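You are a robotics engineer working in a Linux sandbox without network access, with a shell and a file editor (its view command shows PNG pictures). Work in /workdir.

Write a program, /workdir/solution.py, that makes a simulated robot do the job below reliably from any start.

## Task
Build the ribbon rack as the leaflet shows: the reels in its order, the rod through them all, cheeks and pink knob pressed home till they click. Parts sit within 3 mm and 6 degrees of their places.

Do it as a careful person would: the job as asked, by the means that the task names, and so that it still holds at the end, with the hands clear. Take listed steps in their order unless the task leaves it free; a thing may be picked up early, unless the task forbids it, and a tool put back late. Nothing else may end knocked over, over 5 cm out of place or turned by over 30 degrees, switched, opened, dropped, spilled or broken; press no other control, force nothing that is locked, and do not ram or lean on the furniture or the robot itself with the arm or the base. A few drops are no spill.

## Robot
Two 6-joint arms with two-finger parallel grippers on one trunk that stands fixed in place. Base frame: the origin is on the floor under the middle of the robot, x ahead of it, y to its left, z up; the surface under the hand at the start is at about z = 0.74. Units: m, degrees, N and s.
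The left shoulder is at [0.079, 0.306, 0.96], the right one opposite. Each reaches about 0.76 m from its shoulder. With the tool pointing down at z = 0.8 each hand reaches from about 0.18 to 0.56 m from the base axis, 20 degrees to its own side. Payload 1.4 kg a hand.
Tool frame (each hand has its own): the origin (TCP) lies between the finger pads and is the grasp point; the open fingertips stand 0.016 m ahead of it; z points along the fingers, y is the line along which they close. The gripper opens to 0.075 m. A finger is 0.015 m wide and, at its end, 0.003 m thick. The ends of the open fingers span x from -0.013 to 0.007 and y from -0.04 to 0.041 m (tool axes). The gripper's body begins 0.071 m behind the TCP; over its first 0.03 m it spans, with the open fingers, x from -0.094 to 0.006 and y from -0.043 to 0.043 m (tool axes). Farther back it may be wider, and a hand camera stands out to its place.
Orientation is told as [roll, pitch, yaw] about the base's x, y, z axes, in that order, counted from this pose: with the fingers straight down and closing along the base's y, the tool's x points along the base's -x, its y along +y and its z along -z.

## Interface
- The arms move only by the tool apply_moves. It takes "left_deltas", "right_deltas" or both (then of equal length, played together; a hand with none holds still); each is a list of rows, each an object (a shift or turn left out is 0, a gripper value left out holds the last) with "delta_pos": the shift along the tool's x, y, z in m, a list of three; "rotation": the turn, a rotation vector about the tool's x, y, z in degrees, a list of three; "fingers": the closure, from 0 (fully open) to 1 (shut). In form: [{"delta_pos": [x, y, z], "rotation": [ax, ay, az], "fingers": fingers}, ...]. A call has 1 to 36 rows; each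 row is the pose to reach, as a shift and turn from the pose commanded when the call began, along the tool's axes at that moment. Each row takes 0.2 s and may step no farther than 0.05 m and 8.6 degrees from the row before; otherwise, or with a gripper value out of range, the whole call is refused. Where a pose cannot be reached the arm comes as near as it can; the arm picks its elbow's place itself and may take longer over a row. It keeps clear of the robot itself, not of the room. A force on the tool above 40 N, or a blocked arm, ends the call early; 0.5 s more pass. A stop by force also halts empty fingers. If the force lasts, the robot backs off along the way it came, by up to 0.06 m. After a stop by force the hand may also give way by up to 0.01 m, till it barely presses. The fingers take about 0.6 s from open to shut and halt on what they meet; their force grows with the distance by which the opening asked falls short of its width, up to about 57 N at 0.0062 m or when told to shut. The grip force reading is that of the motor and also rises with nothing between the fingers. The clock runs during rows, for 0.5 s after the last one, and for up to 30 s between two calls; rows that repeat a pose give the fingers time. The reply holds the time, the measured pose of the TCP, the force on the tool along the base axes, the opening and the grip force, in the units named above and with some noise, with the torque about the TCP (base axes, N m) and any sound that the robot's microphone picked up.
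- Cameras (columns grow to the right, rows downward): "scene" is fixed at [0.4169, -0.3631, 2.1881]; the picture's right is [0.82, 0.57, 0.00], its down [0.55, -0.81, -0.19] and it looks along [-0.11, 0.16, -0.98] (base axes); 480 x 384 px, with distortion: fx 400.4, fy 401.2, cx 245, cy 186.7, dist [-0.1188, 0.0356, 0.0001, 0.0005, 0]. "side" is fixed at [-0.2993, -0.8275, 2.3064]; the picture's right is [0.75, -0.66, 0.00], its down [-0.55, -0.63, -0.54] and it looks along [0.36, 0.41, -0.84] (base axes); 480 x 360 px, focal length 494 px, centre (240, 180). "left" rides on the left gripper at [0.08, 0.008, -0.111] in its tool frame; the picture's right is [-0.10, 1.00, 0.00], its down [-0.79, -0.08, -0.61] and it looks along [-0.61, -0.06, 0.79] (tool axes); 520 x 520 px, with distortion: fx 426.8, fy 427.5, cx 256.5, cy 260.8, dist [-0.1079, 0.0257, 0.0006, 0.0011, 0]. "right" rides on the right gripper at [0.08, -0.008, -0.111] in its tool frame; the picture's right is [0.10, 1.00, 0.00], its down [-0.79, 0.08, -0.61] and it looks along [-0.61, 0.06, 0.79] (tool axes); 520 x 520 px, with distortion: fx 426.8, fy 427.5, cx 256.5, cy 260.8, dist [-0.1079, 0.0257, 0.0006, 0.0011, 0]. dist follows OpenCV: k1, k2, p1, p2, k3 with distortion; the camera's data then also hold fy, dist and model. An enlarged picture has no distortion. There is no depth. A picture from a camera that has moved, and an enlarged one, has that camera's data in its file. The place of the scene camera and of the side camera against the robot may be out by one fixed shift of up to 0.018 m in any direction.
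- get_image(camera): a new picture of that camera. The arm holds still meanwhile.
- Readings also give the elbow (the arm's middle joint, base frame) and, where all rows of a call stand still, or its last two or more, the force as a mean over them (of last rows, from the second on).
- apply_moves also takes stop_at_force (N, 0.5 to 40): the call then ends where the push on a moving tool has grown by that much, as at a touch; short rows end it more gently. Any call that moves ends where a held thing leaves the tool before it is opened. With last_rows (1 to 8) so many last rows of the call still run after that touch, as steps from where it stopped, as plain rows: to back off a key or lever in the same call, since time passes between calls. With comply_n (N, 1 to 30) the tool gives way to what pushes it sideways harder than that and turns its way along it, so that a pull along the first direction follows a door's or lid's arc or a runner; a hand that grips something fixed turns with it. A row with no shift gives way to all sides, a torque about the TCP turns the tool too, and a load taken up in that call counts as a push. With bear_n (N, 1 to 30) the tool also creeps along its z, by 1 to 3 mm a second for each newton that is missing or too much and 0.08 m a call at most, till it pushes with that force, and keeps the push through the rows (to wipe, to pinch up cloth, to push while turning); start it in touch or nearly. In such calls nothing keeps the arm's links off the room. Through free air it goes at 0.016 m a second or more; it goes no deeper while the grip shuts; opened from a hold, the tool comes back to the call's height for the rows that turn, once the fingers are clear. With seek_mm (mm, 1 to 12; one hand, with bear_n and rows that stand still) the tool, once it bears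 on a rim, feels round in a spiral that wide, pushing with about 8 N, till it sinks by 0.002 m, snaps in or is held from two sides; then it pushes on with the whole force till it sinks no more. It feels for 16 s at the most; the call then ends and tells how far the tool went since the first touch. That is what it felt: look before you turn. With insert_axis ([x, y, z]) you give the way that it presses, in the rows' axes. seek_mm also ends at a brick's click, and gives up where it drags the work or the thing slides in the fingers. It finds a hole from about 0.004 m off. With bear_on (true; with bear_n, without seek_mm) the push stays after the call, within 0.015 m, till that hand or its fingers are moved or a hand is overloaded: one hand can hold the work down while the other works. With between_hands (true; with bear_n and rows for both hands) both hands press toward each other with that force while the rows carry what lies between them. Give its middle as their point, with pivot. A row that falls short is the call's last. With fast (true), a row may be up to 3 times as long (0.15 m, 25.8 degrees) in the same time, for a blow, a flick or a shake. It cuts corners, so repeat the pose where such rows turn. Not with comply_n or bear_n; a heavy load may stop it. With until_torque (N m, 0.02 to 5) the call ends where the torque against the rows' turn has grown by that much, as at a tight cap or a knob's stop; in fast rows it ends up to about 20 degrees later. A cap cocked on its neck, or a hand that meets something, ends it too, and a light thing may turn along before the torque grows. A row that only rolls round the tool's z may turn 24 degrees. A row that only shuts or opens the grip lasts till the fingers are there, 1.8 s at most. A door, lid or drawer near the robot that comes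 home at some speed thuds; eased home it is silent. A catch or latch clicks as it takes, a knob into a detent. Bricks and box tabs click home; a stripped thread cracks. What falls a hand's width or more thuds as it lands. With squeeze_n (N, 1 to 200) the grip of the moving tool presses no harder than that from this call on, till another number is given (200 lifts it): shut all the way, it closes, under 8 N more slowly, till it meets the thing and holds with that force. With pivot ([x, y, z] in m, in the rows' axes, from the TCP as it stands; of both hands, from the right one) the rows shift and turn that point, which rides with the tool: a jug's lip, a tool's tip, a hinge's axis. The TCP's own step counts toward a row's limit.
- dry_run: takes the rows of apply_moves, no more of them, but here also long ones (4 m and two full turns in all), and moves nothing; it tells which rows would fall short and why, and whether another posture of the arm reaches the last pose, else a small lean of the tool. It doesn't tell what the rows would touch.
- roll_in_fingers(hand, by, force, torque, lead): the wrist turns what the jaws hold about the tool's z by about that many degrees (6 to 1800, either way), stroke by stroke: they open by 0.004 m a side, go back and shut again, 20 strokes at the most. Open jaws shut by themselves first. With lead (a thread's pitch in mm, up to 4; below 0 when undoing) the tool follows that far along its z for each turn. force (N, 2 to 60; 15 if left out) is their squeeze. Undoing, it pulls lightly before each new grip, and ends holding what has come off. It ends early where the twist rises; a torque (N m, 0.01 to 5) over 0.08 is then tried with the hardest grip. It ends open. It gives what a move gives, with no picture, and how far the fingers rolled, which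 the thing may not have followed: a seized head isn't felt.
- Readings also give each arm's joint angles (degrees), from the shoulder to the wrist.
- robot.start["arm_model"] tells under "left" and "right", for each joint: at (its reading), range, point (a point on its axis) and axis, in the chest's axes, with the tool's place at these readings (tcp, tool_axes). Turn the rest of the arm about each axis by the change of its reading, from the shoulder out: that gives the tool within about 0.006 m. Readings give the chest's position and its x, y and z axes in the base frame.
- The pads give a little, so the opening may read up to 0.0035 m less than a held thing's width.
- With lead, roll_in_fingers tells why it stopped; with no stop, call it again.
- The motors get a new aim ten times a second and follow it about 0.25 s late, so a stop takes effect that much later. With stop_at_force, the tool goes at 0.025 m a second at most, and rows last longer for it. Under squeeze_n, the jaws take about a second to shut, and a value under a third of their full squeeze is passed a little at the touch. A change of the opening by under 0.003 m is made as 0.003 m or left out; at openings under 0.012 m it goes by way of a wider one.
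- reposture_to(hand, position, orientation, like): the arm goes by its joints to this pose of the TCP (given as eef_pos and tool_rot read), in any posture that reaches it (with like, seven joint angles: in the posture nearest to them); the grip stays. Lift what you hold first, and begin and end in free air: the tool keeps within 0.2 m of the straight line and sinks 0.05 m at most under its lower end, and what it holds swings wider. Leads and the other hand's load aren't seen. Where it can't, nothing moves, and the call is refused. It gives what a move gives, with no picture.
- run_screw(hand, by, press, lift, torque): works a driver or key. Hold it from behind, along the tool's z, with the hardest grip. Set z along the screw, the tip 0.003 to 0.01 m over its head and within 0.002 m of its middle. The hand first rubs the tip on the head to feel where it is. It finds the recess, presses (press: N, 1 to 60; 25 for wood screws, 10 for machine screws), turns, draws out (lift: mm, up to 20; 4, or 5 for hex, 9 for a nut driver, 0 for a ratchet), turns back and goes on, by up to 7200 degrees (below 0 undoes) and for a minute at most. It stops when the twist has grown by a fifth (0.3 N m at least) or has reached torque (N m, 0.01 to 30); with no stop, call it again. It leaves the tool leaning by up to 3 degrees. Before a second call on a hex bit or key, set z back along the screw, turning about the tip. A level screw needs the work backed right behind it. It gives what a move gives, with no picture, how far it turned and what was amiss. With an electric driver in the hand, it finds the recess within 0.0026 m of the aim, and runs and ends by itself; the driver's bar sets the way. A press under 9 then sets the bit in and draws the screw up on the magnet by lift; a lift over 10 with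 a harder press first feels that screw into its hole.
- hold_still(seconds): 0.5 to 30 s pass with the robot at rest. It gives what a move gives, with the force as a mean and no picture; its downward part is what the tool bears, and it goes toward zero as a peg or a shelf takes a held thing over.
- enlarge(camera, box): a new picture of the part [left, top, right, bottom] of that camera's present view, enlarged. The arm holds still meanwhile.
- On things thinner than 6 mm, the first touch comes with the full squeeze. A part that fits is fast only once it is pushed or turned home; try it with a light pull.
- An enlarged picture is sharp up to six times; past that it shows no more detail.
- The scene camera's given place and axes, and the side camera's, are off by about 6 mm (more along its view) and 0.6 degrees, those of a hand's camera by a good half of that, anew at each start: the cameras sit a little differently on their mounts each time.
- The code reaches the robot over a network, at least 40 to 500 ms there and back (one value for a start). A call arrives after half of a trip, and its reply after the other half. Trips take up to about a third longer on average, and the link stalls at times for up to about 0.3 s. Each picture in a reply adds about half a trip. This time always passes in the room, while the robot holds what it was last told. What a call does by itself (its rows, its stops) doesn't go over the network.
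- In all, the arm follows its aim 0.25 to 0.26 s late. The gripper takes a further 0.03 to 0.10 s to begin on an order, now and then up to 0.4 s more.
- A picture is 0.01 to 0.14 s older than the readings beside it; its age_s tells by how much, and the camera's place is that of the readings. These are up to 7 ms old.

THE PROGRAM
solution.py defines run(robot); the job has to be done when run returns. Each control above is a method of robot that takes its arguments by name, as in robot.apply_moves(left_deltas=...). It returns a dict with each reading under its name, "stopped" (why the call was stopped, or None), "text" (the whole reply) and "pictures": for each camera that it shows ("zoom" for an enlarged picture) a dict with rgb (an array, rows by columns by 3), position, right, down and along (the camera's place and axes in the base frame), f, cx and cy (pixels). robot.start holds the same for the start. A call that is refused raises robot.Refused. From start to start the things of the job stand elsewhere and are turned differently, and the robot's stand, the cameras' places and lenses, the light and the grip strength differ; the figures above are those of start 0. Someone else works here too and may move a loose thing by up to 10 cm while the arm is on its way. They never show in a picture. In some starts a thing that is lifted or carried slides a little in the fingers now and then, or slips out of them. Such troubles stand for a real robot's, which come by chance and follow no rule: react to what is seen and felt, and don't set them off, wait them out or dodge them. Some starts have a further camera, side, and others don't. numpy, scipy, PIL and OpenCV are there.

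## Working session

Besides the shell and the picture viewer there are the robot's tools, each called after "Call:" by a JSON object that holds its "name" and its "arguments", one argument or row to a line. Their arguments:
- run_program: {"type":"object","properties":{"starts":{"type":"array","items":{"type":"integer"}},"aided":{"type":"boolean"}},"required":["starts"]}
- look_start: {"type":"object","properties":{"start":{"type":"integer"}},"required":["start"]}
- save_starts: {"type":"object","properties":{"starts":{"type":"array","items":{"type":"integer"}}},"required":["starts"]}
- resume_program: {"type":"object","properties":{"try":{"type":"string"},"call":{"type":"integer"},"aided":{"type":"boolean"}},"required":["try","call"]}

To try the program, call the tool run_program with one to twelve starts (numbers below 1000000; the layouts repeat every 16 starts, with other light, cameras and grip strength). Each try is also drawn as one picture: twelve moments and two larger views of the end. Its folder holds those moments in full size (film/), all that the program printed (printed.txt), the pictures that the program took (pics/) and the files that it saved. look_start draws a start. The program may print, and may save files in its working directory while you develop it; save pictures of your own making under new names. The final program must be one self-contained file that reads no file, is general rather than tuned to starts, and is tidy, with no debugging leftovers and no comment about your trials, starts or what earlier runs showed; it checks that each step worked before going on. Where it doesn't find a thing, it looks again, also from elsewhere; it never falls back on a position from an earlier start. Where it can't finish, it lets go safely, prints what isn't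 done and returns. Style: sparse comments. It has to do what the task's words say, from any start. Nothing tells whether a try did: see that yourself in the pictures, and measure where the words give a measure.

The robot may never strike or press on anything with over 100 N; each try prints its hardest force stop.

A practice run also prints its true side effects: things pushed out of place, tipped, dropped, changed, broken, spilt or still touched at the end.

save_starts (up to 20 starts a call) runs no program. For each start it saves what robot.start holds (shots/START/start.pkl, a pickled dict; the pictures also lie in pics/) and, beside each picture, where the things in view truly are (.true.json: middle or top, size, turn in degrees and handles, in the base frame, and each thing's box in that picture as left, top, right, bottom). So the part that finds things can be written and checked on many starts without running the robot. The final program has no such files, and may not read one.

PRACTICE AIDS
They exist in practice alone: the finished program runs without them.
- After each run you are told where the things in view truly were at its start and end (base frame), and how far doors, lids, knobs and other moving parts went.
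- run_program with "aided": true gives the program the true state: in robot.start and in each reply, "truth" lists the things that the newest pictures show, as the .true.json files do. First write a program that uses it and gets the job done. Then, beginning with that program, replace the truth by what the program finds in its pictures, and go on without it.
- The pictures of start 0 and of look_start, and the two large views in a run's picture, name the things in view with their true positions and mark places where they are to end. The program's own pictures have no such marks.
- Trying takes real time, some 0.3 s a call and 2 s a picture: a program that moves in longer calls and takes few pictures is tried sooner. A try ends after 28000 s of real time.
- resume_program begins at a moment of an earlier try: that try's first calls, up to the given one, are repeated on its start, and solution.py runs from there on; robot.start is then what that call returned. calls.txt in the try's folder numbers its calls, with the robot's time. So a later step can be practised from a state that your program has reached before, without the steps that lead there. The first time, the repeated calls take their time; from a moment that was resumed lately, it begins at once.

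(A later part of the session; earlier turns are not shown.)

```bash
cd /workdir/dev; cat cell.py
```

```text
# ---------------------------------------------------------------- the work place

LIFT = 0.07 * Z
CARRY = 0.085
# A held part mostly stays as it was in the fingers, but it may have slid.
IN_HAND = [doubt((0.5, 0.15, 0.5), (0.2, 0.6, 0.2))] + 2 * [doubt((6, 0.5, 6), (1, 12, 1))]
SEATED, LAID, FALLEN = round_part(1, 1.2), doubt((2.5, 2.5, 0.5), (0.2, 0.2, 3)), doubt(3, 4)


def raised(T, mm):
    return at(z=mm) @ T


def poised(tool, mm):
    """A tool pose drawn back upward, in the plane of the fingers."""
    return pose(unit(Z - tool[:3, 1] * tool[2, 1]) * mm * MM) @ tool


def miss(goal, T):
    return np.linalg.norm(goal[:3, 3] - T[:3, 3]) / MM


def cheapest(options, otherwise):
    """The best of some (cost, ...), if any is possible."""
    options = [option for option in options if np.isfinite(option[0])]
    if not options:
        raise Setback(otherwise)
    return min(options, key=lambda option: option[0])


class Part(Thing):
    """seat is the part's place on the base, and entry the way from there to where it is set on, in mm."""

    def __init__(self, name, solids, parent, local, errors, kind, seat, entry=(0, 0, 0)):
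        super().__init__(parent.world, name, solids, parent, local, errors)
        self.kind, self.seat, self.entry = kind, seat, np.array(entry) * MM
        self.points, self.skin = wire(solids, 8), skin(solids, self.world.random)
        self.middle = self.skin[0].mean(0)
        self.fitted = self.lost = self.well_held = False

    def pivot(self):
        return pose() if isinstance(self.parent, Hand) else pose(self.local[:3, 3])


class Cell(Rig):
    def __init__(self, robot):
        super().__init__(robot)
        world, away = self.world, flat(5, 0, 0)
        self.table = world.table
        self.base = Thing(world, 'base', base_solids(), self.table, away)
        frame = Thing(world, 'frame board', frame_board_solids(), self.table, away)
        reels = Thing(world, 'reel board', reel_board_solids(), self.table, away)
        self.stands = [self.base, frame, reels]
        self.cheeks = [Part(name + ' cheek', cheek_solids(), frame, at(60, side * 50, 53.3), doubt(0.5, 1), CHEEK,
                            at(0, side * SLOT_Y, AXIS_Z)) for name, side in (('right', -1), ('left', 1))]
        self.reels = [Part(colour + ' reel', reel_solids(colour), reels, at(*CRADLES[colour], 35), round_part(0.6, 1), REEL,
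                           at(0, (2 - k) * PITCH, 47.8)) for k, colour in enumerate(ORDER)]
        self.rod = Part('rod', rod_solids(), frame, at(-90, 106.5, 34), round_part((0.7, 2, 0.5), 0.3), ROD,
                        at(0, 104.5, AXIS_Z), (0, 228, 0))
        self.knob = Part('knob', knob_solids(), frame, at(-12, -60, 24), round_part(1, 1), KNOB,
                         at(0, -107, AXIS_Z), (0, -35, 0))
        self.parts = self.cheeks + self.reels + [self.rod, self.knob]
        self.outline = np.zeros((0, 2))
        self.setbacks = 0

    def other(self, hand):
        return self.right if hand is self.left else self.left

    # Going about

    def relief(self, *without):
        things = [t for t in self.stands + [p for p in self.parts if not p.lost] if t.parent not in self.hands]
        return Relief(self.table.T[2, 3], [t for t in things if t not in without], self.outline)

    def aloft(self, hand, tool):
        """The tool pose raised till the hand and its load pass over everything."""
        points = hand_points(float(OPENING))
        if hand.held:
            points = np.vstack([points, apply(hand.held.local, hand.held.points)])
        return pose(Z * max(0, self.table.T[2, 3] + CARRY - apply(tool, points)[:, 2].min())) @ tool

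    def journey(self, hand, goal):
        """A joint path up, across at a safe height, and down to the goal."""
        path = hand.line(hand.q, self.aloft(hand, hand.T), 16)
        end = hand.nearest(self.aloft(hand, goal))
        count = int(max(np.abs(end - path[-1]).max() / (6 * DEG), miss(goal, hand.T) / 30)) + 1
        for q in np.linspace(path[-1], end, count + 1)[1:]:
            path.append(hand.nearest(self.aloft(hand, hand.chain.forward(q + hand.offset))))
        return path + hand.line(path[-1], goal, 12)

    def park(self, *hands):
        goals = {hand: pose((0.25, hand.sign * 0.55, 0.95)) @ grip(hand.sign * 30) for hand in hands}
        paths = {hand: self.journey(hand, goal) for hand, goal in goals.items() if miss(goal, hand.T) > 40}
        if paths:
            self.follow(paths, rest=2)

    def travel(self, hand, goal, alone=True, **options):
        if alone:
            self.park(self.other(hand))
        self.follow({hand: self.journey(hand, goal)}, **options)

    def behold(self, hand, point, yaws, leans, reach, alone=True):
        """Takes a hand to where its camera has a point in the free part of its picture, reach mm off."""
        back = pose(-hand.mount[:3, 3] - reach * MM * unit([-0.36, 0, 1]))
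        tools = np.array([pose(point) @ grip(yaw, lean) @ back for lean in leans for yaw in yaws])
        strain = hand.strain(tools)
        if np.isfinite(strain.min()):
            self.travel(hand, tools[strain.argmin()], alone)
        return self.picture(hand.camera)

    # Looking

    def zoom(self, camera, centre, radius):
        view, seen = camera.overview, apply(inv(camera.T), centre)
        half = min(radius * MM * view.f[0] / abs(seen[2]), view.height / 2 - 1) * np.array([view.width / view.height, 1])
        middle = np.clip(view.project(seen), half, np.array([view.width, view.height]) - half)
        return self.picture(camera, np.r_[middle - half, middle + half])

    def track(self, view, thing):
        """Tracks a thing together with what it lies on and what lies on that. Returns its support."""
        stand = thing.parent if thing.parent in self.stands else thing
        self.world.track(view, [stand] + [part for part in stand.children() if not part.lost])
        return thing.support or 0

    def refit(self, view, thing, doubts, enough):
        """Tracks a thing under growing doubts till its support is enough. A later fit must be clearly better."""
        start = kept = self.world.state()
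        best = -1
        for errors in doubts:
            self.world.restore(start)
            thing.loosen(errors)
            if self.track(view, thing) > best + 0.06:
                best, kept = thing.support or 0, self.world.state()
            if best > enough:
                break
        self.world.restore(kept)
        return best > FOUND

    def check(self, view, thing):
        if not self.refit(view, thing, [np.zeros(6), 4 * thing.slack], 0.65):
            thing.lost = True
            raise Setback(f'the {thing.name} is not where it was')

    def look(self, hand, thing):
        """Checks and corrects a thing with a hand's camera, and sees how the hand's load sits in the fingers."""
        view = self.picture(hand.camera)
        self.check(view, thing)
        if hand.held:
            self.refit(view, hand.held, IN_HAND, 0.85)
        return view

    def pin(self, thing, camera, local, errors):
        """Sets a thing on the table where a camera saw it, so that it shares that camera's error."""
        thing.put(self.table, local, upright(3, 1))
        thing.loosen(upright(300, 30))
        G = thing.motion_on(camera)[[0, 1, 5]] / errors[[0, 1, 5], None]
        self.world.update(G.T @ G, np.zeros(G.shape[1]))

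    def from_above(self, point, reach):
        """A picture of a point by the camera of a free hand on that side."""
        hand = min(self.hands, key=lambda hand: bool(hand.held) - hand.sign * point[1])
        heading = np.degrees(np.arctan2(*(point - hand.chain.pillar)[1::-1]))
        return self.behold(hand, point, heading + np.array([0, 40, -40, 80, -80]), (0, -10, 15, 30, 45), reach)

    def outlooks(self):
        for camera in self.fixed:
            yield self.picture(camera)
        for y in (0, 0.3, -0.3):
            yield self.from_above(np.array([0.47, y, TABLE_Z]), 420)

    def locate(self, stand):
        for view in self.outlooks():
            place, score = likely_place(view, stand, np.arange(-60, 61, 6))
            say('candidate', stand.name, round(score * 100), place[:2, 3] * 1000, round(yaw_of(place) / DEG))  #dbg
            if score > 0.5:
                self.pin(stand, view.camera, place, upright(5, 3))
                self.track(view, stand)
                if self.track(self.zoom(view.camera, stand.T[:3, 3], 190), stand) > FOUND:
                    self.outline = np.vstack([self.outline, apply(stand.T, stand.solids[0].points)[:, :2]])
                    return
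        raise Setback(f'the {stand.name} is nowhere to be seen')

    def traces(self, part, relief):
        """Places where a lost part may be, with the clues to them: where it was, then wherever its colours show."""
        was = apply(part.T, part.middle)
        yield np.r_[was[:2], relief.top[relief.index(was)]], []
        tiles = [np.array([x, y, TABLE_Z]) for x in (0.36, 0.6) for y in np.arange(-0.6, 0.61, 0.24)]
        for camera in self.fixed + [None]:
            for tile in sorted(tiles, key=lambda tile: np.linalg.norm(tile - was)):
                if camera:
                    self.park(*self.hands)
                clues = [Clues(self.zoom(camera, tile, 190) if camera else self.from_above(tile, 400), part, relief)]
                place, score = resting_pose(part, clues, relief, clues[0].spots(4000))
                say('seek', part.name, tile[:2] * 1000, round(100 * score), place[:3, 3] * 1000, place[:3, 1] * 10);show_clues(clues, place)  #dbg
                if score > 0.15:
                    yield apply(place, part.middle), clues

    def seek(self, part):
        """Finds a lost part again and makes sure of it with a hand's camera."""
        relief, last = self.relief(), (part.parent, part.local, part.slack)
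        for point, clues in self.traces(part, relief):
            view = self.from_above(point, 340 if part is self.rod else 260)
            self.track(view, min(self.stands, key=lambda stand: miss(pose(point), stand.T)))
            close = Clues(view, part, relief)
            spots = np.vstack([close.spots(2000), point + self.world.random.normal(size=(2000, 3)) * 0.01])
            place, score = resting_pose(part, clues + [close], relief, spots)
            say('  close', round(100 * score), place[:3, 3] * 1000, place[:3, 1] * 10);show_clues([close], place)  #dbg
            part.lost = False
            for parent, local, errors in (last, (self.table, inv(self.table.T) @ place, FALLEN)):
                part.put(parent, local, errors)
                if self.track(view, part) > 0.6 and close.score(part.T[None])[0] > 0.6 * score and self.rests(part, relief):
                    say('  found', parent.name, part.T[:3, 3] * 1000, part.T[:3, 1] * 10)  #dbg
                    part.fitted = part.fitted and parent is self.base
                    return
            part.put(*last)
            part.lost = True
        raise Setback(f'the {part.name} is nowhere to be seen')

    def rests(self, part, relief):
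        points = apply(part.T, part.points)
        return (points[:, 2] - relief.top[relief.index(points)]).min() < 8 * MM

    def tell_ends(self, view, knob):
        """The knob's outline is alike both ways round; its hole shows as a dark middle."""
        eye = unit(view.camera.on(knob)[:3, 3])
        if abs(eye[1]) > 0.3:
            middle, rim = (view.colours(view.project(apply(knob.on(view.camera), MM * np.array(
                lathe([(12 * np.sign(eye[1]), radius)]))))).mean() for radius in (2, 8))
            say('  ends', eye[1] * 10, middle / rim * 10)  #dbg
            if (middle < 0.86 * rim) != (eye[1] > 0):
                knob.local = knob.local @ spin(Z, 180)
                raise Setback('the knob lies the other way round')

    def survey(self):
        self.park(*self.hands)
        for stand in self.stands:
            self.locate(stand)
        for hand in self.hands:
            if not hand.held:
                self.world.track(self.picture(hand.camera), [hand])
        for part in self.parts:
            if part.lost and part.parent not in self.hands:
                self.seek(part)

    # Choosing grips

    def holds(self, hand, part, place, ways, relief=None, taking=True):
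        """For each of the part's grips: the cost of holding it so at a place, and the best spin for that."""
        widths = part.kind.widths
        cost = rate(hand, place @ part.kind.holds, ways, relief, [opened(widths)] + [widths + 3] * taking)
        return cost.min(0), cost.argmin(0)

    def seat_costs(self, hand, part, base, relief=None):
        ways = [LIFT + base[:3, :3] @ part.entry]
        return part.kind.seating + np.min([self.holds(hand, part, base @ part.seat @ flip, ways, relief, False)[0] + extra
                                           for flip, extra in part.kind.flips], 0)

    def turned(self, hand, place, ways, flips, relief):
        """The cost of setting the held part at a place, and the turn that leaves it the same there and suits the hand."""
        part = hand.held
        turns = np.array([flip @ turn for flip, _ in flips for turn in part.kind.spins])
        cost = rate(hand, place @ turns @ inv(part.local), ways, relief, [opened(round(hand.gap))])
        cost += np.repeat([extra for _, extra in flips], len(part.kind.spins))
        return cost.min(), turns[cost.argmin()]

    def in_lane(self, points):
        """Whether points lie where the rod and the knob are led in."""
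        x, y, _ = apply(inv(self.base.T), points).T / MM
        return ((np.abs(x) < 40) & (y > -190)).any()

    def spots(self, part, relief):
        """Some poses in which the part could be laid on a free, flat top."""
        random, spots = np.random.default_rng(self.setbacks), []
        high, low = relief.widen(12), -relief.widen(12, -relief.top)
        level = relief.within & (high - low < 1 * MM) & (high < self.table.T[2, 3] + 0.012)
        for x, y in random.uniform(self.outline.min(0), self.outline.max(0), (20000, 2)):
            rest, yaw = part.kind.rests[random.integers(len(part.kind.rests))], random.uniform(-np.pi, np.pi)
            index = relief.index(np.array([x, y]))
            if level[index] and len(spots) < 500:
                spot = flat(x, y, yaw, relief.top[index]) @ rest
                points = apply(spot, part.points)
                if level[relief.index(points)].all() and not (part is self.knob and self.in_lane(points)):
                    spots.append(spot)
        return spots

    def onward(self, part, spot, there, relief=None):
        """Each hand's grip costs at a spot, and the least cost of going on from there to the seat."""
        middle = {hand: self.holds(hand, part, spot, [LIFT], relief)[0] + part.kind.costs for hand in self.hands}
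        return middle, min(min((middle[hand] + there[hand]).min(), 30 + middle[hand].min()) for hand in there)

    def route(self, part, direct=True):
        """The hand, hold and width with which to take a part, and whether that grip can seat it."""
        kind, relief = part.kind, self.relief(part)
        here = {hand: self.holds(hand, part, part.T, [LIFT], relief) for hand in self.hands}
        there = {hand: self.seat_costs(hand, part, self.base.T, relief) + kind.costs for hand in self.hands_for(part)}

        def best(onward):
            costs = {hand: here[hand][0] + cost for hand, cost in onward.items()}
            hand = min(costs, key=lambda hand: costs[hand].min())
            k = costs[hand].argmin()
            return costs[hand][k], hand, kind.holds[here[hand][1][k], k], kind.widths[k]

        def by_way_of(spot, relief=None):
            middle, rest = self.onward(part, spot, there, relief)
            cost, *choice = best(middle)
            return cost + rest + 4 + miss(spot, part.T) / 300, *choice, False

        options = [(*best(there), True)] if direct else []
        if not direct or options[0][0] > 12:
            spots = sorted(self.spots(part, relief), key=lambda spot: by_way_of(spot)[0])
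            options += [by_way_of(spot, relief) for spot in spots[:25]]
        cost, *choice = cheapest(options, f'no hand can take the {part.name}')
        say('route', part.name, round(options[0][0], 1), round(cost, 1), choice[0].name, tool_words(part.T @ choice[1]), choice[2], choice[3])  #dbg
        return choice

    def hands_for(self, part):
        return {self.rod: [self.left], self.knob: [self.right]}.get(part, self.hands)

    # Taking and laying

    def grasp(self, hand, thing, hold, width, alone=True):
        self.travel(hand, poised(thing.T @ hold, 65), alone, gap=opened(width))
        view = self.look(hand, thing)
        if thing is self.knob:
            self.tell_ends(view, thing)
        self.move(hand, poised(thing.T @ hold, 32), 10)
        self.look(hand, thing)
        for _ in range(3):
            self.move(hand, thing.T @ hold, 6)
            if miss(thing.T @ hold, hand.T) < 3:
                break
        hand.shut = True
        self.set_gap(hand, 0)
        say('grasped', thing.name, hand.gap, mmdeg(gap_of(thing.T @ hold, hand.T)))  #dbg
        if abs(hand.gap - width + 1) > 3.5:
            thing.lost = True
            raise Setback(f'the fingers missed the {thing.name}')

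    def hold(self, hand, part, hold, width, alone=True):
        self.grasp(hand, part, hold, width, alone)
        if part.parent is not self.table:
            part.parent.loosen(upright(1.5, 0.7))
        local = part.on(hand)
        local[1, 3] = inv(hold)[1, 3]
        part.put(hand, local, doubt((1, 0.4, 1), 1))
        hand.held = part

    def withdraw(self, hand):
        """Lifts the held part clear, after drawing it out of the rack if it sticks in it."""
        part = hand.held
        if part.entry.any():
            offset = part.on(self.base)[:3, 3] - part.seat[:3, 3]
            share = offset @ part.entry / (part.entry @ part.entry)
            if -0.2 < share < 1 and np.hypot(offset[0], offset[2]) < 0.015 and part.on(self.base)[1, 1] > 0.95:
                self.move(hand, pose(part.T[:3, :3] @ part.entry * (1 - share)) @ hand.T, 5)
        self.move(hand, raised(hand.T, 18), 5, rest=0)

    def take(self, part, direct=True):
        hand, hold, width, part.well_held = self.route(part, direct)
        self.hold(hand, part, hold, width)
        part.fitted = False
        self.withdraw(hand)

    def release(self, hand, *place):
        """Opens the fingers and draws them away; place is the (parent, pose, errors) in which their load is left."""
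        part, hand.held = hand.held, None
        if part:
            part.put(*place)
        self.relax(hand)
        self.set_gap(hand, opened(hand.gap - 4))
        hand.shut = False
        hand.loosen(np.full(6, 0.2 * DEG))
        self.move(hand, poised(hand.T, 40), 8)

    def lay(self, hand):
        """Lays the held part down so that it can be taken on to its seat."""
        part, relief = hand.held, self.relief()
        there = {hand: self.seat_costs(hand, part, self.base.T, relief) + part.kind.costs for hand in self.hands_for(part)}

        def by_way_of(spot, relief=None, drop=0):
            cost, turn = self.turned(hand, raised(spot, drop), [LIFT], part.kind.flips[:1], relief)
            if np.isfinite(cost):
                cost += min(self.onward(part, spot, there, relief)[1], 60) + miss(spot, part.T) / 300 + drop
            return cost, spot @ turn

        spots = sorted(self.spots(part, relief), key=lambda spot: by_way_of(spot)[0])
        cost, spot = cheapest([by_way_of(spot, relief, drop) for spot in spots[:40] for drop in (2, 7, 15)],
                              f'there is no place to lay the {part.name}')
        say('lay', part.name, round(cost, 1), spot[:3, 3] * 1000, spot[:3, 1] * 10, tool_words(spot @ inv(part.local)))  #dbg
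        below = min(self.stands, key=lambda stand: miss(spot, stand.T))
        spot = inv(below.T) @ spot

        def tool(height):
            return raised(below.T @ spot @ inv(part.local), height)

        self.travel(hand, tool(30))
        view = self.picture(hand.camera)
        self.track(view, below)
        self.refit(view, part, IN_HAND, 0.85)
        self.move(hand, tool(8), 6, rest=0)
        self.feed(hand, [(tool(-4), 0 * Z)], 2)
        laid = inv(self.table.T) @ below.T @ spot
        laid[:2, 3] = part.on(self.table)[:2, 3]
        self.release(hand, self.table, laid, LAID)
        self.look(hand, part)
        say('laid', part.name, mmdeg(gap_of(below.T @ spot, part.T)))  #dbg

    def fetch(self, part):
        """Gets a part into a hand, in a grip that can seat it."""
        for _ in range(5):
            for hand in self.hands:
                if hand.held is part and part.well_held:
                    return hand
                if hand.held:
                    self.lay(hand)
            self.take(part)
        raise Setback(f'no grip on the {part.name} suits its place')
```

```bash
cd /workdir/dev; cat geo.py shapes.py kin.py; cat dbg.py
```

```text
import re
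from contextlib import suppress
from functools import lru_cache

import numpy as np
import cv2
from scipy.spatial import ConvexHull
from scipy.spatial.transform import Rotation

MM = 0.001
DEG = np.pi / 180
X, Y, Z = np.eye(3)


# ---------------------------------------------------------------- geometry

def unit(v):
    return np.asarray(v, float) / np.linalg.norm(v)


def turn(vector):
    return cv2.Rodrigues(np.asarray(vector, float))[0]


def turn_of(matrix):
    return Rotation.from_matrix(matrix[:3, :3]).as_rotvec()


def pose(position=(0, 0, 0), rotation=None):
    T = np.eye(4)
    T[:3, 3] = position
    if rotation is not None:
        T[:3, :3] = rotation
    return T


def inv(T):
    return pose(-T[:3, :3].T @ T[:3, 3], T[:3, :3].T)


def apply(T, points):
    return np.asarray(points, float) @ T[:3, :3].T + T[:3, 3]


def spin(axis, degrees):
    return pose(rotation=turn(unit(axis) * degrees * DEG))


def flat(x, y, yaw, z=0.0):
    return pose((x, y, z), turn(Z * yaw))


def yaw_of(T):
    return np.arctan2(T[1, 0] - T[0, 1], T[0, 0] + T[1, 1])


def nudge(step):
    return pose(step[:3], turn(step[3:]))


def gap_of(A, B):
    """Shift and turn from pose A to pose B, along A's axes."""
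    D = inv(A) @ B
    return np.r_[D[:3, 3], turn_of(D)]


def adjoint(T):
    R = T[:3, :3]
    return np.block([[R, np.cross(T[:3, 3], R.T).T], [np.zeros((3, 3)), R]])


def at(x=0.0, y=0.0, z=0.0):
    return pose(np.array([x, y, z]) * MM)


def square_up(matrix):
    U, _, V = np.linalg.svd(matrix)
    return U @ V


class Solid:
    """A convex piece of one material, less any convex holes."""

    def __init__(self, points, material, holes=(), tracked=True):
        self.points = np.asarray(points, float) * MM
        self.material, self.holes, self.tracked = material, holes, tracked
        hull = ConvexHull(self.points)
        planes = hull.equations
        self.planes = planes[np.unique(planes.round(5) + 0.0, axis=0, return_index=True)[1]]
        ends, normals = [], []
        for i, (corners, around) in enumerate(zip(hull.simplices, hull.neighbors)):
            for k, j in enumerate(around):
                if j > i and planes[i, :3] @ planes[j, :3] < 0.9999:
                    ends.append(self.points[np.delete(corners, k)])
                    normals.append([planes[i, :3], planes[j, :3]])
        self.ends, self.normals = np.array(ends), np.array(normals)
        self.sharp = (self.normals[:, 0] * self.normals[:, 1]).sum(1) < 0.85
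        self.centre = (self.points.min(0) + self.points.max(0)) / 2
        self.radius = np.linalg.norm(self.points - self.centre, axis=1).max()

    def span(self, eye, rays):
        rate = rays @ self.planes[:, :3].T
        rate[np.abs(rate) < 1e-12] = 1e-12
        t = -(self.planes[:, :3] @ eye + self.planes[:, 3]) / rate
        enter, leave = np.where(rate < 0, t, -np.inf), np.where(rate > 0, t, np.inf)
        return enter.max(1), leave.min(1), self.planes[enter.argmax(1), :3], self.planes[leave.argmin(1), :3]

    def cast(self, eye, rays):
        near, far, normal, _ = self.span(eye, rays)
        for hole in self.holes:
            h_near, h_far, _, h_normal = hole.span(eye, rays)
            inside = (h_near <= near + 1e-6) & (near < h_far)
            near = np.where(inside, h_far, near)
            normal = np.where(inside[:, None], -h_normal, normal)
        return np.where((near < far - 1e-6) & (near > 0), near, np.inf), normal

    def outline(self, eye):
        facing = ((eye - self.ends[:, :1]) * self.normals).sum(2) > 0
        keep = np.where(self.sharp, facing.any(1), facing[:, 0] != facing[:, 1])
        return np.concatenate([self.ends[keep]] + [h.ends[h.sharp] for h in self.holes])


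def box(x, y, z):
    return [(a, b, c) for a in x for b in y for c in z]


def slab(profile, y):
    """An x-z profile drawn out along y."""
    return [(a, b, c) for a, c in profile for b in y]


def lathe(profile, sides=32):
    """A profile of (y, radius) turned about y."""
    angles = np.arange(sides) * 2 * np.pi / sides
    return [(r * np.cos(a), y, r * np.sin(a)) for y, r in profile for a in angles]


def both(half):
    return -half, half
# ---------------------------------------------------------------- the kit, in mm
# Axes of the base and the boards: x away from the robot, y to the left, z up from the table.
# Every part has its origin on the rod's axis, which is its y.

COLOURS = {'table': (185, 168, 135), 'felt': (92, 100, 110), 'pine': (200, 160, 105), 'walnut': (115, 75, 52),
           'ruler': (215, 195, 100), 'pink': (200, 85, 115), 'card': (200, 195, 180), 'hand': (48, 48, 48),
           'red': (175, 40, 42), 'yellow': (205, 160, 35), 'green': (55, 130, 65), 'blue': (50, 100, 175),
           'purple': (115, 60, 150), 'unknown': (170, 160, 140), 'masked': (128, 128, 128)}
MATERIALS = list(COLOURS)
TONES = np.log(np.array(list(COLOURS.values())) + 8.0)

TABLE_Z = 0.74
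ORDER = ['red', 'yellow', 'green', 'blue', 'purple']
AXIS_Z, SLOT_Y, PITCH = 51, 89, 33.9
CRADLES = {'red': (60, -75), 'purple': (60, 0), 'green': (60, 75), 'yellow': (-60, -40), 'blue': (-60, 40)}


def shifted(points, x=0, y=0, z=0):
    return np.array(points, float) + [x, y, z]


def bore(y0, y1, radius, material):
    return Solid(lathe([(min(y0, y1) - 0.001, radius), (max(y0, y1) + 0.001, radius)], 20), material)


def base_solids():
    slots = [Solid(box(both(13.3), (s * 83.7, s * 94.3), (7, 20.001)), 'walnut') for s in (-1, 1)]
    wedges = [slab([(s * 7.7, 20), (s * 21, 30.8), (s * 25.2, 30.8), (s * 25.2, 20)], both(83.4)) for s in (-1, 1)]
    dividers = [shifted(box(both(20), both(1.5), (20, 39)), y=k * PITCH) for k in (-1.5, -0.5, 0.5, 1.5)]
    return [Solid(box(both(55), both(115), (3, 20)), 'walnut', slots),
            Solid(box((-51, -37), both(101.5), (20, 20.2)), 'ruler')] + [Solid(p, 'walnut') for p in wedges + dividers]


def board_solids():
    return [Solid(box(both(135), both(135), (0, 8)), 'pine'), Solid(box(both(130), both(130), (8, 8.3)), 'felt')]


def frame_board_solids():
    slots = [Solid(shifted(box(both(13.8), both(5.8), (9, 22.301)), 60, y), 'walnut') for y in (-50, 50)]
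    return board_solids() + [Solid(box((30, 90), both(85), (8, 22.3)), 'walnut', slots),
                             Solid(box((-25, 1), (-75, -45), (8, 16)), 'walnut', tracked=False)] + \
        [Solid(shifted(box(both(10), both(5), (8, 32)), -90, y), 'walnut') for y in (-75, 60)]


def reel_board_solids():
    solids = board_solids()
    for x, y in CRADLES.values():
        for s in (-1, 1):
            solids += [Solid(shifted(box(both(23), (s * 15.5, s * 18.7), (8, 26)), x, y), 'walnut'),
                       Solid(shifted(box((s * 17, s * 25), both(15.5), (8, 18)), x, y), 'walnut', tracked=False)]
    return solids


def cheek_solids():
    arc = [(24 * np.cos(a), 21 * np.sin(a)) for a in np.linspace(0, np.pi, 11)]
    return [Solid(slab(arc + [(-24, -31), (24, -31)], both(4.9)), 'pine', [bore(-4.9, 4.9, 6, 'pine')]),
            Solid(box(both(13), both(4.9), (-43, -31)), 'pine')]


def reel_solids(colour):
    def disc(y0, y1, radius, material, hole):
        return Solid(lathe([(y0, radius), (y1, radius)]), material, [bore(y0, y1, hole, material)])
    return [disc(-13.4, 13.4, 25.5, colour, 8)] + \
        [solid for s in (-1, 1) for solid in (disc(s * 13.4, s * 15, 26, 'card', 8), disc(s * 15, s * 15.1, 21, colour, 12.5))]


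def rod_solids():
    return [Solid(lathe([(-216.5, 2.7), (-207.5, 5), (-11, 5)], 20), 'pine'),
            Solid(lathe([(-11, 10.5), (-9.5, 12), (7.5, 12), (10.5, 9)], 24), 'pine')]


def knob_solids():
    holes = [bore(-5, 10.8, 5, 'pink'), Solid(lathe([(10.8, 5), (12.001, 6.2)], 20), 'pink')]
    return [Solid(lathe([(-12, 9.2), (-9.2, 12), (10, 12), (12, 10)], 24), 'pink', holes)]


@lru_cache(maxsize=None)
def hand_solids(gap, mirror):
    """The gripper in its tool frame; only the fingers' outlines are exact."""
    rings = [box((-6.2, 5.8), (0, 2.8), (16,)), box((-26.2, 5.9), (0, 7.5), (-10.8,)),
             box((-72, 6.4), (5, 23.5), (-50.6,)), box((-86.7, 6.6), (4.6, 24.7), (-61.5,))]
    fingers = [Solid(shifted(a + b, y=gap / 2) * [1, s, 1], 'hand') for s in (-1, 1) for a, b in zip(rings, rings[1:])]
    return fingers + [Solid(shifted(box((-20, 4.6), (-35.1, 24.7), (-69, -61.9)), y=gap / 2) * [1, mirror, 1], 'hand'),
                      Solid(box((-94, -2.2), both(48), (-90, -69)), 'hand', tracked=False),
                      Solid(box((-80, -8), both(36), (-200, -90)), 'masked', tracked=False)]




# ---------------------------------------------------------------- the arm's geometry

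JOINTS = [0, 1, 3, 4, 5, 6]
DOWNWARD = np.diag([-1.0, 1.0, -1.0])


class Chain:
    def __init__(self, model, chest):
        self.rest = np.radians(model['at'])[JOINTS]
        self.limits = np.radians(model['range'])[JOINTS]
        self.points = apply(chest, np.array(model['point'])[JOINTS])
        self.axes = np.array([chest[:3, :3] @ unit(model['axis'][j]) for j in JOINTS])
        self.tool = chest @ pose(model['tcp'], square_up(np.array(model['tool_axes']).T))
        tool, axes, points = self.frames(np.radians([0, 0, 0, 0, 90, 0]))
        wrist = np.r_[points[5, :2], points[4, 2]]
        self.wrist = apply(inv(tool), wrist)
        self.senses = np.sign([axes[0, 2], axes[4, 0], axes[5, 2]])
        self.pillar = points[0]
        self.links = np.diff(np.vstack([points[:4], wrist]), axis=0) @ (Z + 1j * X)

    def frames(self, q):
        R, t, axes, points = np.eye(3), np.zeros(3), np.empty((6, 3)), np.empty((6, 3))
        for j in range(6):
            axes[j], points[j] = R @ self.axes[j], R @ self.points[j] + t
            R = R @ turn(self.axes[j] * (q[j] - self.rest[j]))
            t = points[j] - R @ self.points[j]
        return pose(t, R) @ self.tool, axes, points

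    def forward(self, q):
        return self.frames(q)[0]

    def reach(self, q):
        return (self.links @ np.exp(1j * np.cumsum(np.r_[0, q[1:4]]))).imag

    def jacobian(self, q):
        T, axes, points = self.frames(q)
        return np.cross(axes, T[:3, 3] - points).T

    def solve(self, goal):
        q = self.postures(goal)
        return 2 * q - self.postures(self.forward(q))

    def postures(self, goals):
        """Joint angles for many poses at once, elbow up. Out of reach, the elbow comes out straight."""
        wrist = goals[..., :3, :3] @ self.wrist + goals[..., :3, 3] - self.pillar
        heading = np.arctan2(wrist[..., 1], wrist[..., 0])
        c, s = np.cos(heading)[..., None], np.sin(heading)[..., None]
        ahead, aside = c * goals[..., 0, :3] + s * goals[..., 1, :3], c * goals[..., 1, :3] - s * goals[..., 0, :3]
        pitch = np.arctan2(ahead[..., 2], goals[..., 2, 2]) % (2 * np.pi)
        shoulder, upper, fore, last = self.links
        span = wrist[..., 2] + 1j * np.hypot(wrist[..., 0], wrist[..., 1]) - shoulder - last * np.exp(1j * pitch)
        bend = np.arccos(np.clip((abs(span) ** 2 - abs(upper) ** 2 - abs(fore) ** 2) / abs(2 * upper * fore), -1, 1))
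        elbow = bend - np.angle(fore / upper)
        lift = np.angle(span / (upper + fore * np.exp(1j * elbow)))
        return np.stack([self.senses[0] * heading, lift, elbow, pitch - lift - elbow,
                         np.pi / 2 - self.senses[1] * np.arcsin(np.clip(aside[..., 2], -1, 1)),
                         self.senses[2] * np.arctan2(aside[..., 0], aside[..., 1])], -1)
import pickle, time, traceback
np.set_printoptions(precision=1,suppress=True,linewidth=200)
import os
_out=open(os.environ.get('OUT','out.txt'),'w')
def say(*a): print(f'[{len(TAP.log)-1}]',*[round(float(x),1) if isinstance(x,float) else x for x in a],file=_out,flush=True)
class Tap:
    def __init__(s,robot): s.r=robot;s.start=robot.start;s.log=[('start',{},robot.start)];s.Refused=robot.Refused;globals()['TAP']=s
    def __getattr__(s,name):
        def f(**k):
            r=getattr(s.r,name)(**k);s.log.append((name,k,r))
            ex=[l for l in r['text'].split('\n') if not l.startswith(('left_','right_','chest','time_s','taken')) and 'allow' not in l and 'times' not in l]
            if ex: say('  !',ex)
            return r
        return f
    def save(s): pickle.dump(s.log,open('log.pkl','wb'));pickle.dump(STATES,open('states.pkl','wb'))
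def mmdeg(d): return d*np.r_[[1000]*3,[1/DEG]*3]
def sig(a,b): G=a.motion_on(b);return mmdeg(np.sqrt(np.abs(np.diag(G@a.world.P@G.T))))
def _overlay(view,sets,s=1.5,gamma=0.7):
    im=cv2.resize((255*(view.rgb/255.)**gamma).astype(np.uint8),None,fx=s,fy=s,interpolation=cv2.INTER_CUBIC)
    for e,T in sets:
        if not len(e.points): continue
        px,n,off,w=e.match(T,2)
        for p,o,ww,vg in zip(px,off,w,e.vague):
            cv2.circle(im,tuple(int(v) for v in ((p+.5)*s-.5)*16),12,(0,255,0) if ww>.25 and abs(o)<1.5 else ((255,200,0) if vg else (255,0,0)),-1,cv2.LINE_AA,4)
    return im
STATES={}
KEEP=('local','offset','q','gap','aim','sag','way','fitted','mount','rubbing','lost','reading','slack','shut','well_held')
def snap(w): return dict(P=w.P.copy(),things=[dict({k:np.copy(getattr(t,k)) for k in KEEP if hasattr(t,k)},parent=w.things.index(t.parent) if t.parent else None,held=w.things.index(t.held) if getattr(t,'held',None) else None) for t in w.things])
def unsnap(w,s):
    w.P=s['P'].copy()
    for t,d in zip(w.things,s['things']):
        for k in KEEP:
            if k in d: setattr(t,k,d[k].copy() if d[k].ndim else d[k].item())
        t.parent=None if d['parent'] is None else w.things[d['parent']]
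        if isinstance(t,Hand): t.held=None if d['held'] is None else w.things[d['held']];t.solids=hand_solids(round(t.gap*2)/2,t.sign)
_picture=Rig.picture
def _dpicture(self,camera,*a,**k):
    v=_picture(self,camera,*a,**k);STATES[len(TAP.log)-1]=dict(snap(self.world),camera=camera.name,outline=getattr(self,'outline',None));return v
Rig.picture=_dpicture
_track=World.track
def _dtrack(self,view,group,*a,**k):
    before=[t.on(view.camera) for t in group];t0=time.process_time()
    r=_track(self,view,group,*a,**k);n=len(TAP.log)-1
    say(f'      ~{view.camera.name}:',' '.join(f'{t.name}={t.support:.2f}' for t in group if t.support is not None),'moved',mmdeg(gap_of(before[0],group[0].on(view.camera))),f'{time.process_time()-t0:.1f}s')
    view.sets=getattr(view,'sets',[])+[(self.edges(view,t),t.on(view.camera)) for t in group]
    if not os.environ.get('NOOV'): cv2.imwrite(f'ov_{n:03d}.jpg',_overlay(view,view.sets)[...,::-1])
    return r
World.track=_dtrack

def tool_words(T): return f'yaw {np.degrees(np.arctan2(-T[0,1],T[1,1])):.0f} lean {-np.degrees(np.arcsin(T[2,0])):.0f} slope {np.degrees(np.arcsin(T[2,1])):.0f}'
def TRIAL(): return False
_run=run
def run(robot):
    robot=Tap(robot)
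    try: _run(robot)
    except Exception: say(traceback.format_exc(-4))
    finally: robot.save()
def show_clues(clues,place):
    if os.environ.get('NOOV'): return
    c=clues[-1];im=c.view.rgb.copy();w=cv2.resize(c.worth[...,MATERIALS.index(c.part.solids[0].material)],im.shape[1::-1])
    w=np.dstack([(127+127*w).astype(np.uint8)]*3)
    for p in c.view.project(apply(inv(c.T)@place,c.part.points)): 
        for i in (im,w): cv2.circle(i,(int(p[0]),int(p[1])),0,(255,0,255),-1)
    cv2.imwrite(f'clue_{len(TAP.log)-1:03d}.jpg',np.hstack([im,w])[...,::-1])
```

```bash
cd /workdir/dev; cat world.py room.py; cat e9.py
```

```text
# ---------------------------------------------------------------- what is where

FOUND = 0.45


def doubt(mm, degrees):
    return np.r_[np.broadcast_to(mm, 3) * MM, np.broadcast_to(degrees, 3) * DEG]


def upright(mm, degrees):
    return doubt((mm, mm, 0), (0, 0, degrees))


def round_part(mm, degrees):
    return doubt(mm, (degrees, 0, degrees))


class Thing:
    """A pose on a parent. Its six errors are part of the world's one Kalman filter."""

    def __init__(self, world, name, solids=(), parent=None, local=None, errors=np.zeros(6)):
        self.world, self.name, self.solids, self.parent = world, name, solids, parent
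        self.local = pose() if local is None else local
        self.slot = slice(6 * len(world.things), 6 * len(world.things) + 6)
        self.support, self.slack = None, errors
        world.things.append(self)
        world.P = np.pad(world.P, (0, 6))
        self.loosen(errors)

    @property
    def T(self):
        return self.parent.T @ self.local if self.parent else self.local

    def on(self, other):
        return inv(other.T) @ self.T

    def children(self):
        return [t for t in self.world.things if t.parent is self and t.solids]

    def motion(self):
        M = self.parent.motion() if self.parent else np.zeros((6, len(self.world.P)))
        M[:, self.slot] += adjoint(self.T)
        return M

    def motion_on(self, other):
        return adjoint(inv(self.T)) @ (self.motion() - other.motion())

    def shift(self, step):
        self.local = self.local @ nudge(step)

    def pivot(self):
        """The frame on the parent in which errors are told."""
        return self.local

    def loosen(self, errors):
        root = adjoint(inv(self.local) @ self.pivot()) * errors
        self.world.P[self.slot, self.slot] += root @ root.T

    def put(self, parent, local, errors):
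        self.parent, self.local, self.slack = parent, local, errors
        self.world.P[self.slot], self.world.P[:, self.slot] = 0, 0
        self.loosen(errors)


class World:
    def __init__(self):
        self.things, self.P = [], np.zeros((0, 0))
        self.random = np.random.default_rng(0)
        self.table = Thing(self, 'table', [Solid(box(both(1500), both(1500), (-30, 0)), 'table', tracked=False)],
                           local=pose(Z * TABLE_Z), errors=doubt((0, 0, 4), 0))

    def shift(self, step):
        for thing in self.things:
            thing.shift(step[thing.slot])

    def state(self):
        return self.P.copy(), [dict(vars(thing)) for thing in self.things]

    def restore(self, state):
        self.P = state[0].copy()
        for thing, values in zip(self.things, state[1]):
            vars(thing).update(values)

    def bodies(self, camera, without):
        return [(t.solids, t.on(camera)) for t in self.things if t is not without and t.solids]

    def update(self, H, g):
        damp = np.linalg.inv(np.eye(len(H)) + self.P @ H)
        self.shift(damp @ self.P @ g)
        self.P = damp @ self.P
        self.P = (self.P + self.P.T) / 2

    def edges(self, view, thing, spacing=5):
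        return Edges(view, thing.solids, thing.on(view.camera), self.bodies(view.camera, thing), view.camera.T[2, :3], spacing)

    def search(self, view, edges):
        """Tries many states that the filter still allows and returns the step to the one that fits best."""
        values, vectors = np.linalg.eigh(self.P)
        root = vectors * np.sqrt(np.maximum(values, 0))
        points, normals, moves, marks = [], [], [], []
        for thing, e in edges.items():
            T = thing.on(view.camera)
            G = adjoint(T) @ thing.motion_on(view.camera) @ root
            points.append(apply(T, e.points))
            normals.append(e.place(T)[1])
            moves.append(G[:3] + np.cross(G[3:].T, points[-1][:, None]).transpose(0, 2, 1))
            marks.append(np.c_[e.change, e.vague, e.weight, e.share])
        some = self.random.permutation(sum(map(len, points)))[:260]
        points, normals, moves, marks = (np.concatenate(a)[some] for a in (points, normals, moves, marks))
        across = np.einsum('ni,nik->nk', offset_slopes(view, points, normals), moves)
        _, spread, ways = np.linalg.svd(across / np.sqrt(len(points)), full_matrices=False)
        count = min(8, (spread > 0.8).sum())
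        if spread[0] < 1.5:
            return np.zeros(len(root))
        spread, ways = spread[:count], ways[:count]
        moves = (moves @ ways.T).astype(np.float32)
        best, width = np.zeros((1, count)), 1.5 * spread[0]
        while width > 1:
            scatter = np.minimum(1.5, width / spread)
            tries = self.random.normal(size=(int(np.clip(400 * np.sqrt(width), 500, 2500)), count)) * scatter
            tries = np.vstack([best, tries + best[self.random.integers(len(best), size=len(tries))]])
            pixels = view.project(points[:, None].astype(np.float32) + (moves @ tries.T.astype(np.float32)).transpose(0, 2, 1))
            side = np.clip(width / 3, 1.5, 7) * normals[:, None]
            score = likeness(view.colours(pixels - side), view.colours(pixels + side), marks[:, :3], marks[:, 3] > 0, marks[:, 5])
            score = np.where(view.inside(pixels), score, 0.2)
            score = np.average(score, 0, marks[:, 4] * (1 - 0.6 * marks[:, 3])) - 0.002 * (tries ** 2).sum(1)
            best, width = tries[np.argsort(-score)[:12]], width / 2.5
        return root @ ways.T @ best[0]

    def measure(self, view, edges, reach):
        H, g = np.zeros_like(self.P), np.zeros(len(self.P))
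        floor = np.diag(doubt(0.12, 0.1) ** 2)
        for thing, e in edges.items():
            T = thing.on(view.camera)
            _, normal, offset, worth = e.match(T, reach)
            J = e.slopes(T, normal)
            w = worth * e.weight / (1 + (offset / (0.3 * reach)) ** 2) / (0.4 * reach) ** 2
            A = J.T @ (J * w[:, None])
            soft, G = np.linalg.inv(np.eye(6) + A @ floor), thing.motion_on(view.camera)
            H += G.T @ soft @ A @ G
            g += G.T @ soft @ J.T @ (w * offset)
        return H, g

    def track(self, view, group):
        """Fits a group of things to a picture. Each gets the share of its edges found, or None if it is out of view."""
        def visible(spacing):
            found = {t: self.edges(view, t, spacing) for t in group}
            return {t: e for t, e in found.items() if len(e.points) * spacing > 30}

        for thing in group:
            thing.support = None
        edges = visible(7)
        if not edges:
            return
        total = self.search(view, edges)
        self.shift(total)
        for reaches in ((7, 5, 4), (3, 2, 2)):
            edges = visible(4)
            for reach in reaches:
                H, g = self.measure(view, edges, reach)
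                step = np.linalg.solve(np.eye(len(H)) + self.P @ H, self.P @ (g + H @ total)) - total
                self.shift(step)
                total = total + step
        for thing, e in edges.items():
            _, _, offset, worth = e.match(thing.on(view.camera), 2)
            clear = e.weight * np.where(e.vague, 0.1, 1) * view.inside(e.place(thing.on(view.camera))[0], 4)
            if clear.sum() > 8:
                thing.support = np.average((np.abs(offset) < 1.5) & (worth > 0.25), weights=clear)
        H, g = self.measure(view, {t: e for t, e in edges.items() if (t.support or 0) > FOUND}, 2)
        self.shift(-total)
        self.update(H, g + H @ total)




# ---------------------------------------------------------------- room for the hands

GRID = 1.5 * MM


def cells(points):
    return np.rint((points[..., :2] - AREA[:, 0]) / GRID).astype(np.int32)


def wire(solids, spacing):
    """Points along the edges of solids."""
    return np.concatenate([np.linspace(a, b, int(np.linalg.norm(b - a) / (spacing * MM)) + 2)
                           for solid in solids for a, b in solid.ends])


@lru_cache(maxsize=None)
def hand_points(gap):
    fingers = hand_solids(gap, 1)[:6]
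    body = [Solid(box((-100, 12), both(max(54, gap / 2 + 31)), (-95, -58)), 'hand'),
            Solid(box((0, 112), both(28), (-148, -100)), 'hand'), Solid(box((-90, 2), both(46), (-215, -95)), 'hand')]
    points = np.vstack([wire(fingers[::3], 3), wire(fingers, 9), wire(body, 14)])
    return np.unique(points.round(4), axis=0).astype(np.float32)


class Relief:
    """The height of all that stands on the table. Beyond the work place it rises, for the leaflet."""

    def __init__(self, table, things, outline):
        x, y = np.meshgrid(*(np.arange(*span, GRID) for span in AREA), indexing='ij')
        walls = ConvexHull(outline).equations
        outside = [a * x + b * y + c for a, b, c in walls]
        self.within = np.max(outside, 0) < 0.005
        beyond = np.max([out for out, wall in zip(outside, walls) if wall[0] > 0.7], 0)
        self.top = (table + 1.4 * np.maximum(beyond - 0.03, 0)).astype(np.float32)
        for thing in things:
            for solid in thing.solids:
                corners = np.maximum(cells(apply(thing.T, solid.points)), 0)
                part = tuple(slice(low, high + 1) for low, high in zip(corners.min(0), corners.max(0)))
                a, b, c, d = (solid.planes @ inv(thing.T)).T[..., None, None]
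                z = -(a * x[part] + b * y[part] + d) / np.where(np.abs(c) < 1e-6, 1e-6, c)
                top, bottom = np.where(c > -1e-6, z, np.inf).min(0), np.where(c > -1e-6, -np.inf, z).max(0)
                self.top[part] = np.maximum(self.top[part], np.where(top > bottom, top, 0))
        self.widened = [self.widen(margin) + margin * MM for margin in (1.5, 3, 6)]

    def widen(self, mm, image=None):
        size = 2 * round(mm * MM / GRID) + 1
        return cv2.dilate(self.top if image is None else image, cv2.getStructuringElement(cv2.MORPH_ELLIPSE, (size, size)))

    def index(self, points):
        return tuple(np.moveaxis(np.clip(cells(points), 0, np.array(self.top.shape) - 1), -1, 0))

    def crowding(self, poses, points):
        """The cost of how near these points come to anything, for each pose."""
        points = carried(poses, points)
        index = self.index(points)
        touched = [(points[..., 2] < heights[index]).any(1) for heights in self.widened]
        return np.select(touched, [np.inf, 4, 1], 0)


# ---------------------------------------------------------------- ways to hold a part

def grip(yaw=0, lean=0):
    """Fingers down, turned by yaw and leant away from the camera."""
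    return spin(Z, yaw) @ spin(Y, -lean) @ pose(rotation=DOWNWARD)


def fan(middle, yaws, width, depths, leans=range(-180, 180, 5)):
    """Grips round one closing axis as (pose, width, cost); depths tell what holding further back costs."""
    return [(at(*middle) @ grip(yaw, lean) @ at(z=-depth), width, cost)
            for yaw in yaws for lean in leans for depth, cost in depths.items()]


class Kind:
    """How a part can be held, which turns leave it as it is, and how it lies on a flat top."""

    def __init__(self, grips, spins=(0,), flips=False, rests=()):
        self.grips, self.widths, self.costs = (np.array(column) for column in zip(*grips))
        self.spins = np.array([spin(Y, angle) for angle in spins])
        self.holds = self.spins[:, None] @ self.grips
        self.flips = [(pose(), 0)] + [(spin(Z, 180), 2.5)] * flips
        self.rests, self.seating = rests, 0


ROUND = range(0, 360, 10)
CHEEK = Kind(fan((0, 0, 6), (0, 180), 9.8, {0: 0, 6: 1}) + fan((0, 0, -9), (90, -90), 48, {0: 1.5, 6: 1.5, 13: 2.5, 17.5: 4}),
             flips=True, rests=[at(z=43)] + [rest for a in (90, -90) for rest in (at(z=4.9) @ spin(X, a), at(z=24) @ spin(Y, a))])
REEL = Kind(fan((0, 0, 0), (90,), 51, {6: 0}), ROUND, flips=True, rests=[at(z=26)] + [at(z=15.1) @ spin(X, a) for a in (90, -90)])
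ROD = Kind(fan((0, 7, 0), (90,), 24, {5: 0, 8: 1, 10.5: 2}) + fan((0, -100, 0), (90,), 10, {5: 0, 12: 1}), ROUND,
           rests=[at(z=11.7) @ spin(X, 1.9)])
KNOB = Kind(fan((0, -2, 0), (90,), 24, {5: 0, 8: 0.5, 10.5: 1.5})
            + fan((0, 0, 0), (0, 180), 24, {6: 1, 13: 1.5}, range(-20, 50, 5)),
            ROUND, rests=[at(z=12)] + [at(z=12) @ spin(X, a) for a in (90, -90)])
# Rod and knob are set on with the fingers leaning toward the rack: the camera sees the way, and the wrist can push.
ROD.seating = np.where((ROD.grips[:, 1, 0] > 0) & (ROD.grips[:, 1, 2] < -0.4) & (ROD.widths > 20), 0, np.inf)
KNOB.seating = np.where((KNOB.grips[:, 1, 0] < 0) & (KNOB.grips[:, 1, 2] > 0.4), 0, np.inf)


def rate(hand, tools, ways, relief=None, gaps=()):
    """The cost of each tool pose, from which the hand must be able to go the given ways, with its fingers at each of the gaps."""
    lean, slope = -np.arcsin(np.clip(tools[..., 2, 0], -1, 1)) / DEG, np.abs(tools[..., 2, 1])
    cost = np.where((tools[..., 2, 2] < -0.5) & (slope < 0.6), ((lean - 15) / 30) ** 2 + (slope / 0.25) ** 2, np.inf)
    able = np.isfinite(cost)
    cost[able] += np.max([hand.strain(pose(way) @ tools[able]) for way in [0 * Z] + ways], 0)
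    for widths in gaps if relief else ():
        for gap in np.unique(widths):
            able = np.isfinite(cost) & (widths == gap)
            cost[able] += relief.crowding(tools[able], hand_points(float(gap)))
    return cost


def opened(width):
    return np.minimum(width + 20, OPENING)
def _press(self,part,pushes):
    aims={h:h.aim for h in pushes}
    for force in (5,8,11,14,17,20,24,28):
        if part.fitted: break
        self.play({h:np.linspace(h.aim,aims[h]+h.give(force*d),5)[1:] for h,d in pushes.items()})
        r=TAP.log[-1][2]
        say('  press',force,*[(h.aim-h.q)/DEG for h in pushes],'lead',*[miss(h.chain.forward(h.aim),h.chain.forward(h.q)) for h in pushes],r['left_contact_force'],r['right_contact_force'],'sep',miss(self.left.T,self.right.T))
Job.press=_press
def _run(robot):
    j=resumed(robot);j.rod.seat=at(0,104.5,AXIS_Z);j.rod.fitted=True;j.rod.slack=SEATED
    T=j.knob.local;j.knob.put(j.table,flat(T[0,3],T[1,3],np.arctan2(-T[0,1],T[1,1]),0.012),LAID)
    for j.setbacks in range(2):
        try:
            if j.setbacks: j.build()
            else: j.fit_knob(j.knob);j.inspect();j.park(*j.hands)
            return
        except Setback as s: say('SETBACK',s)
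```

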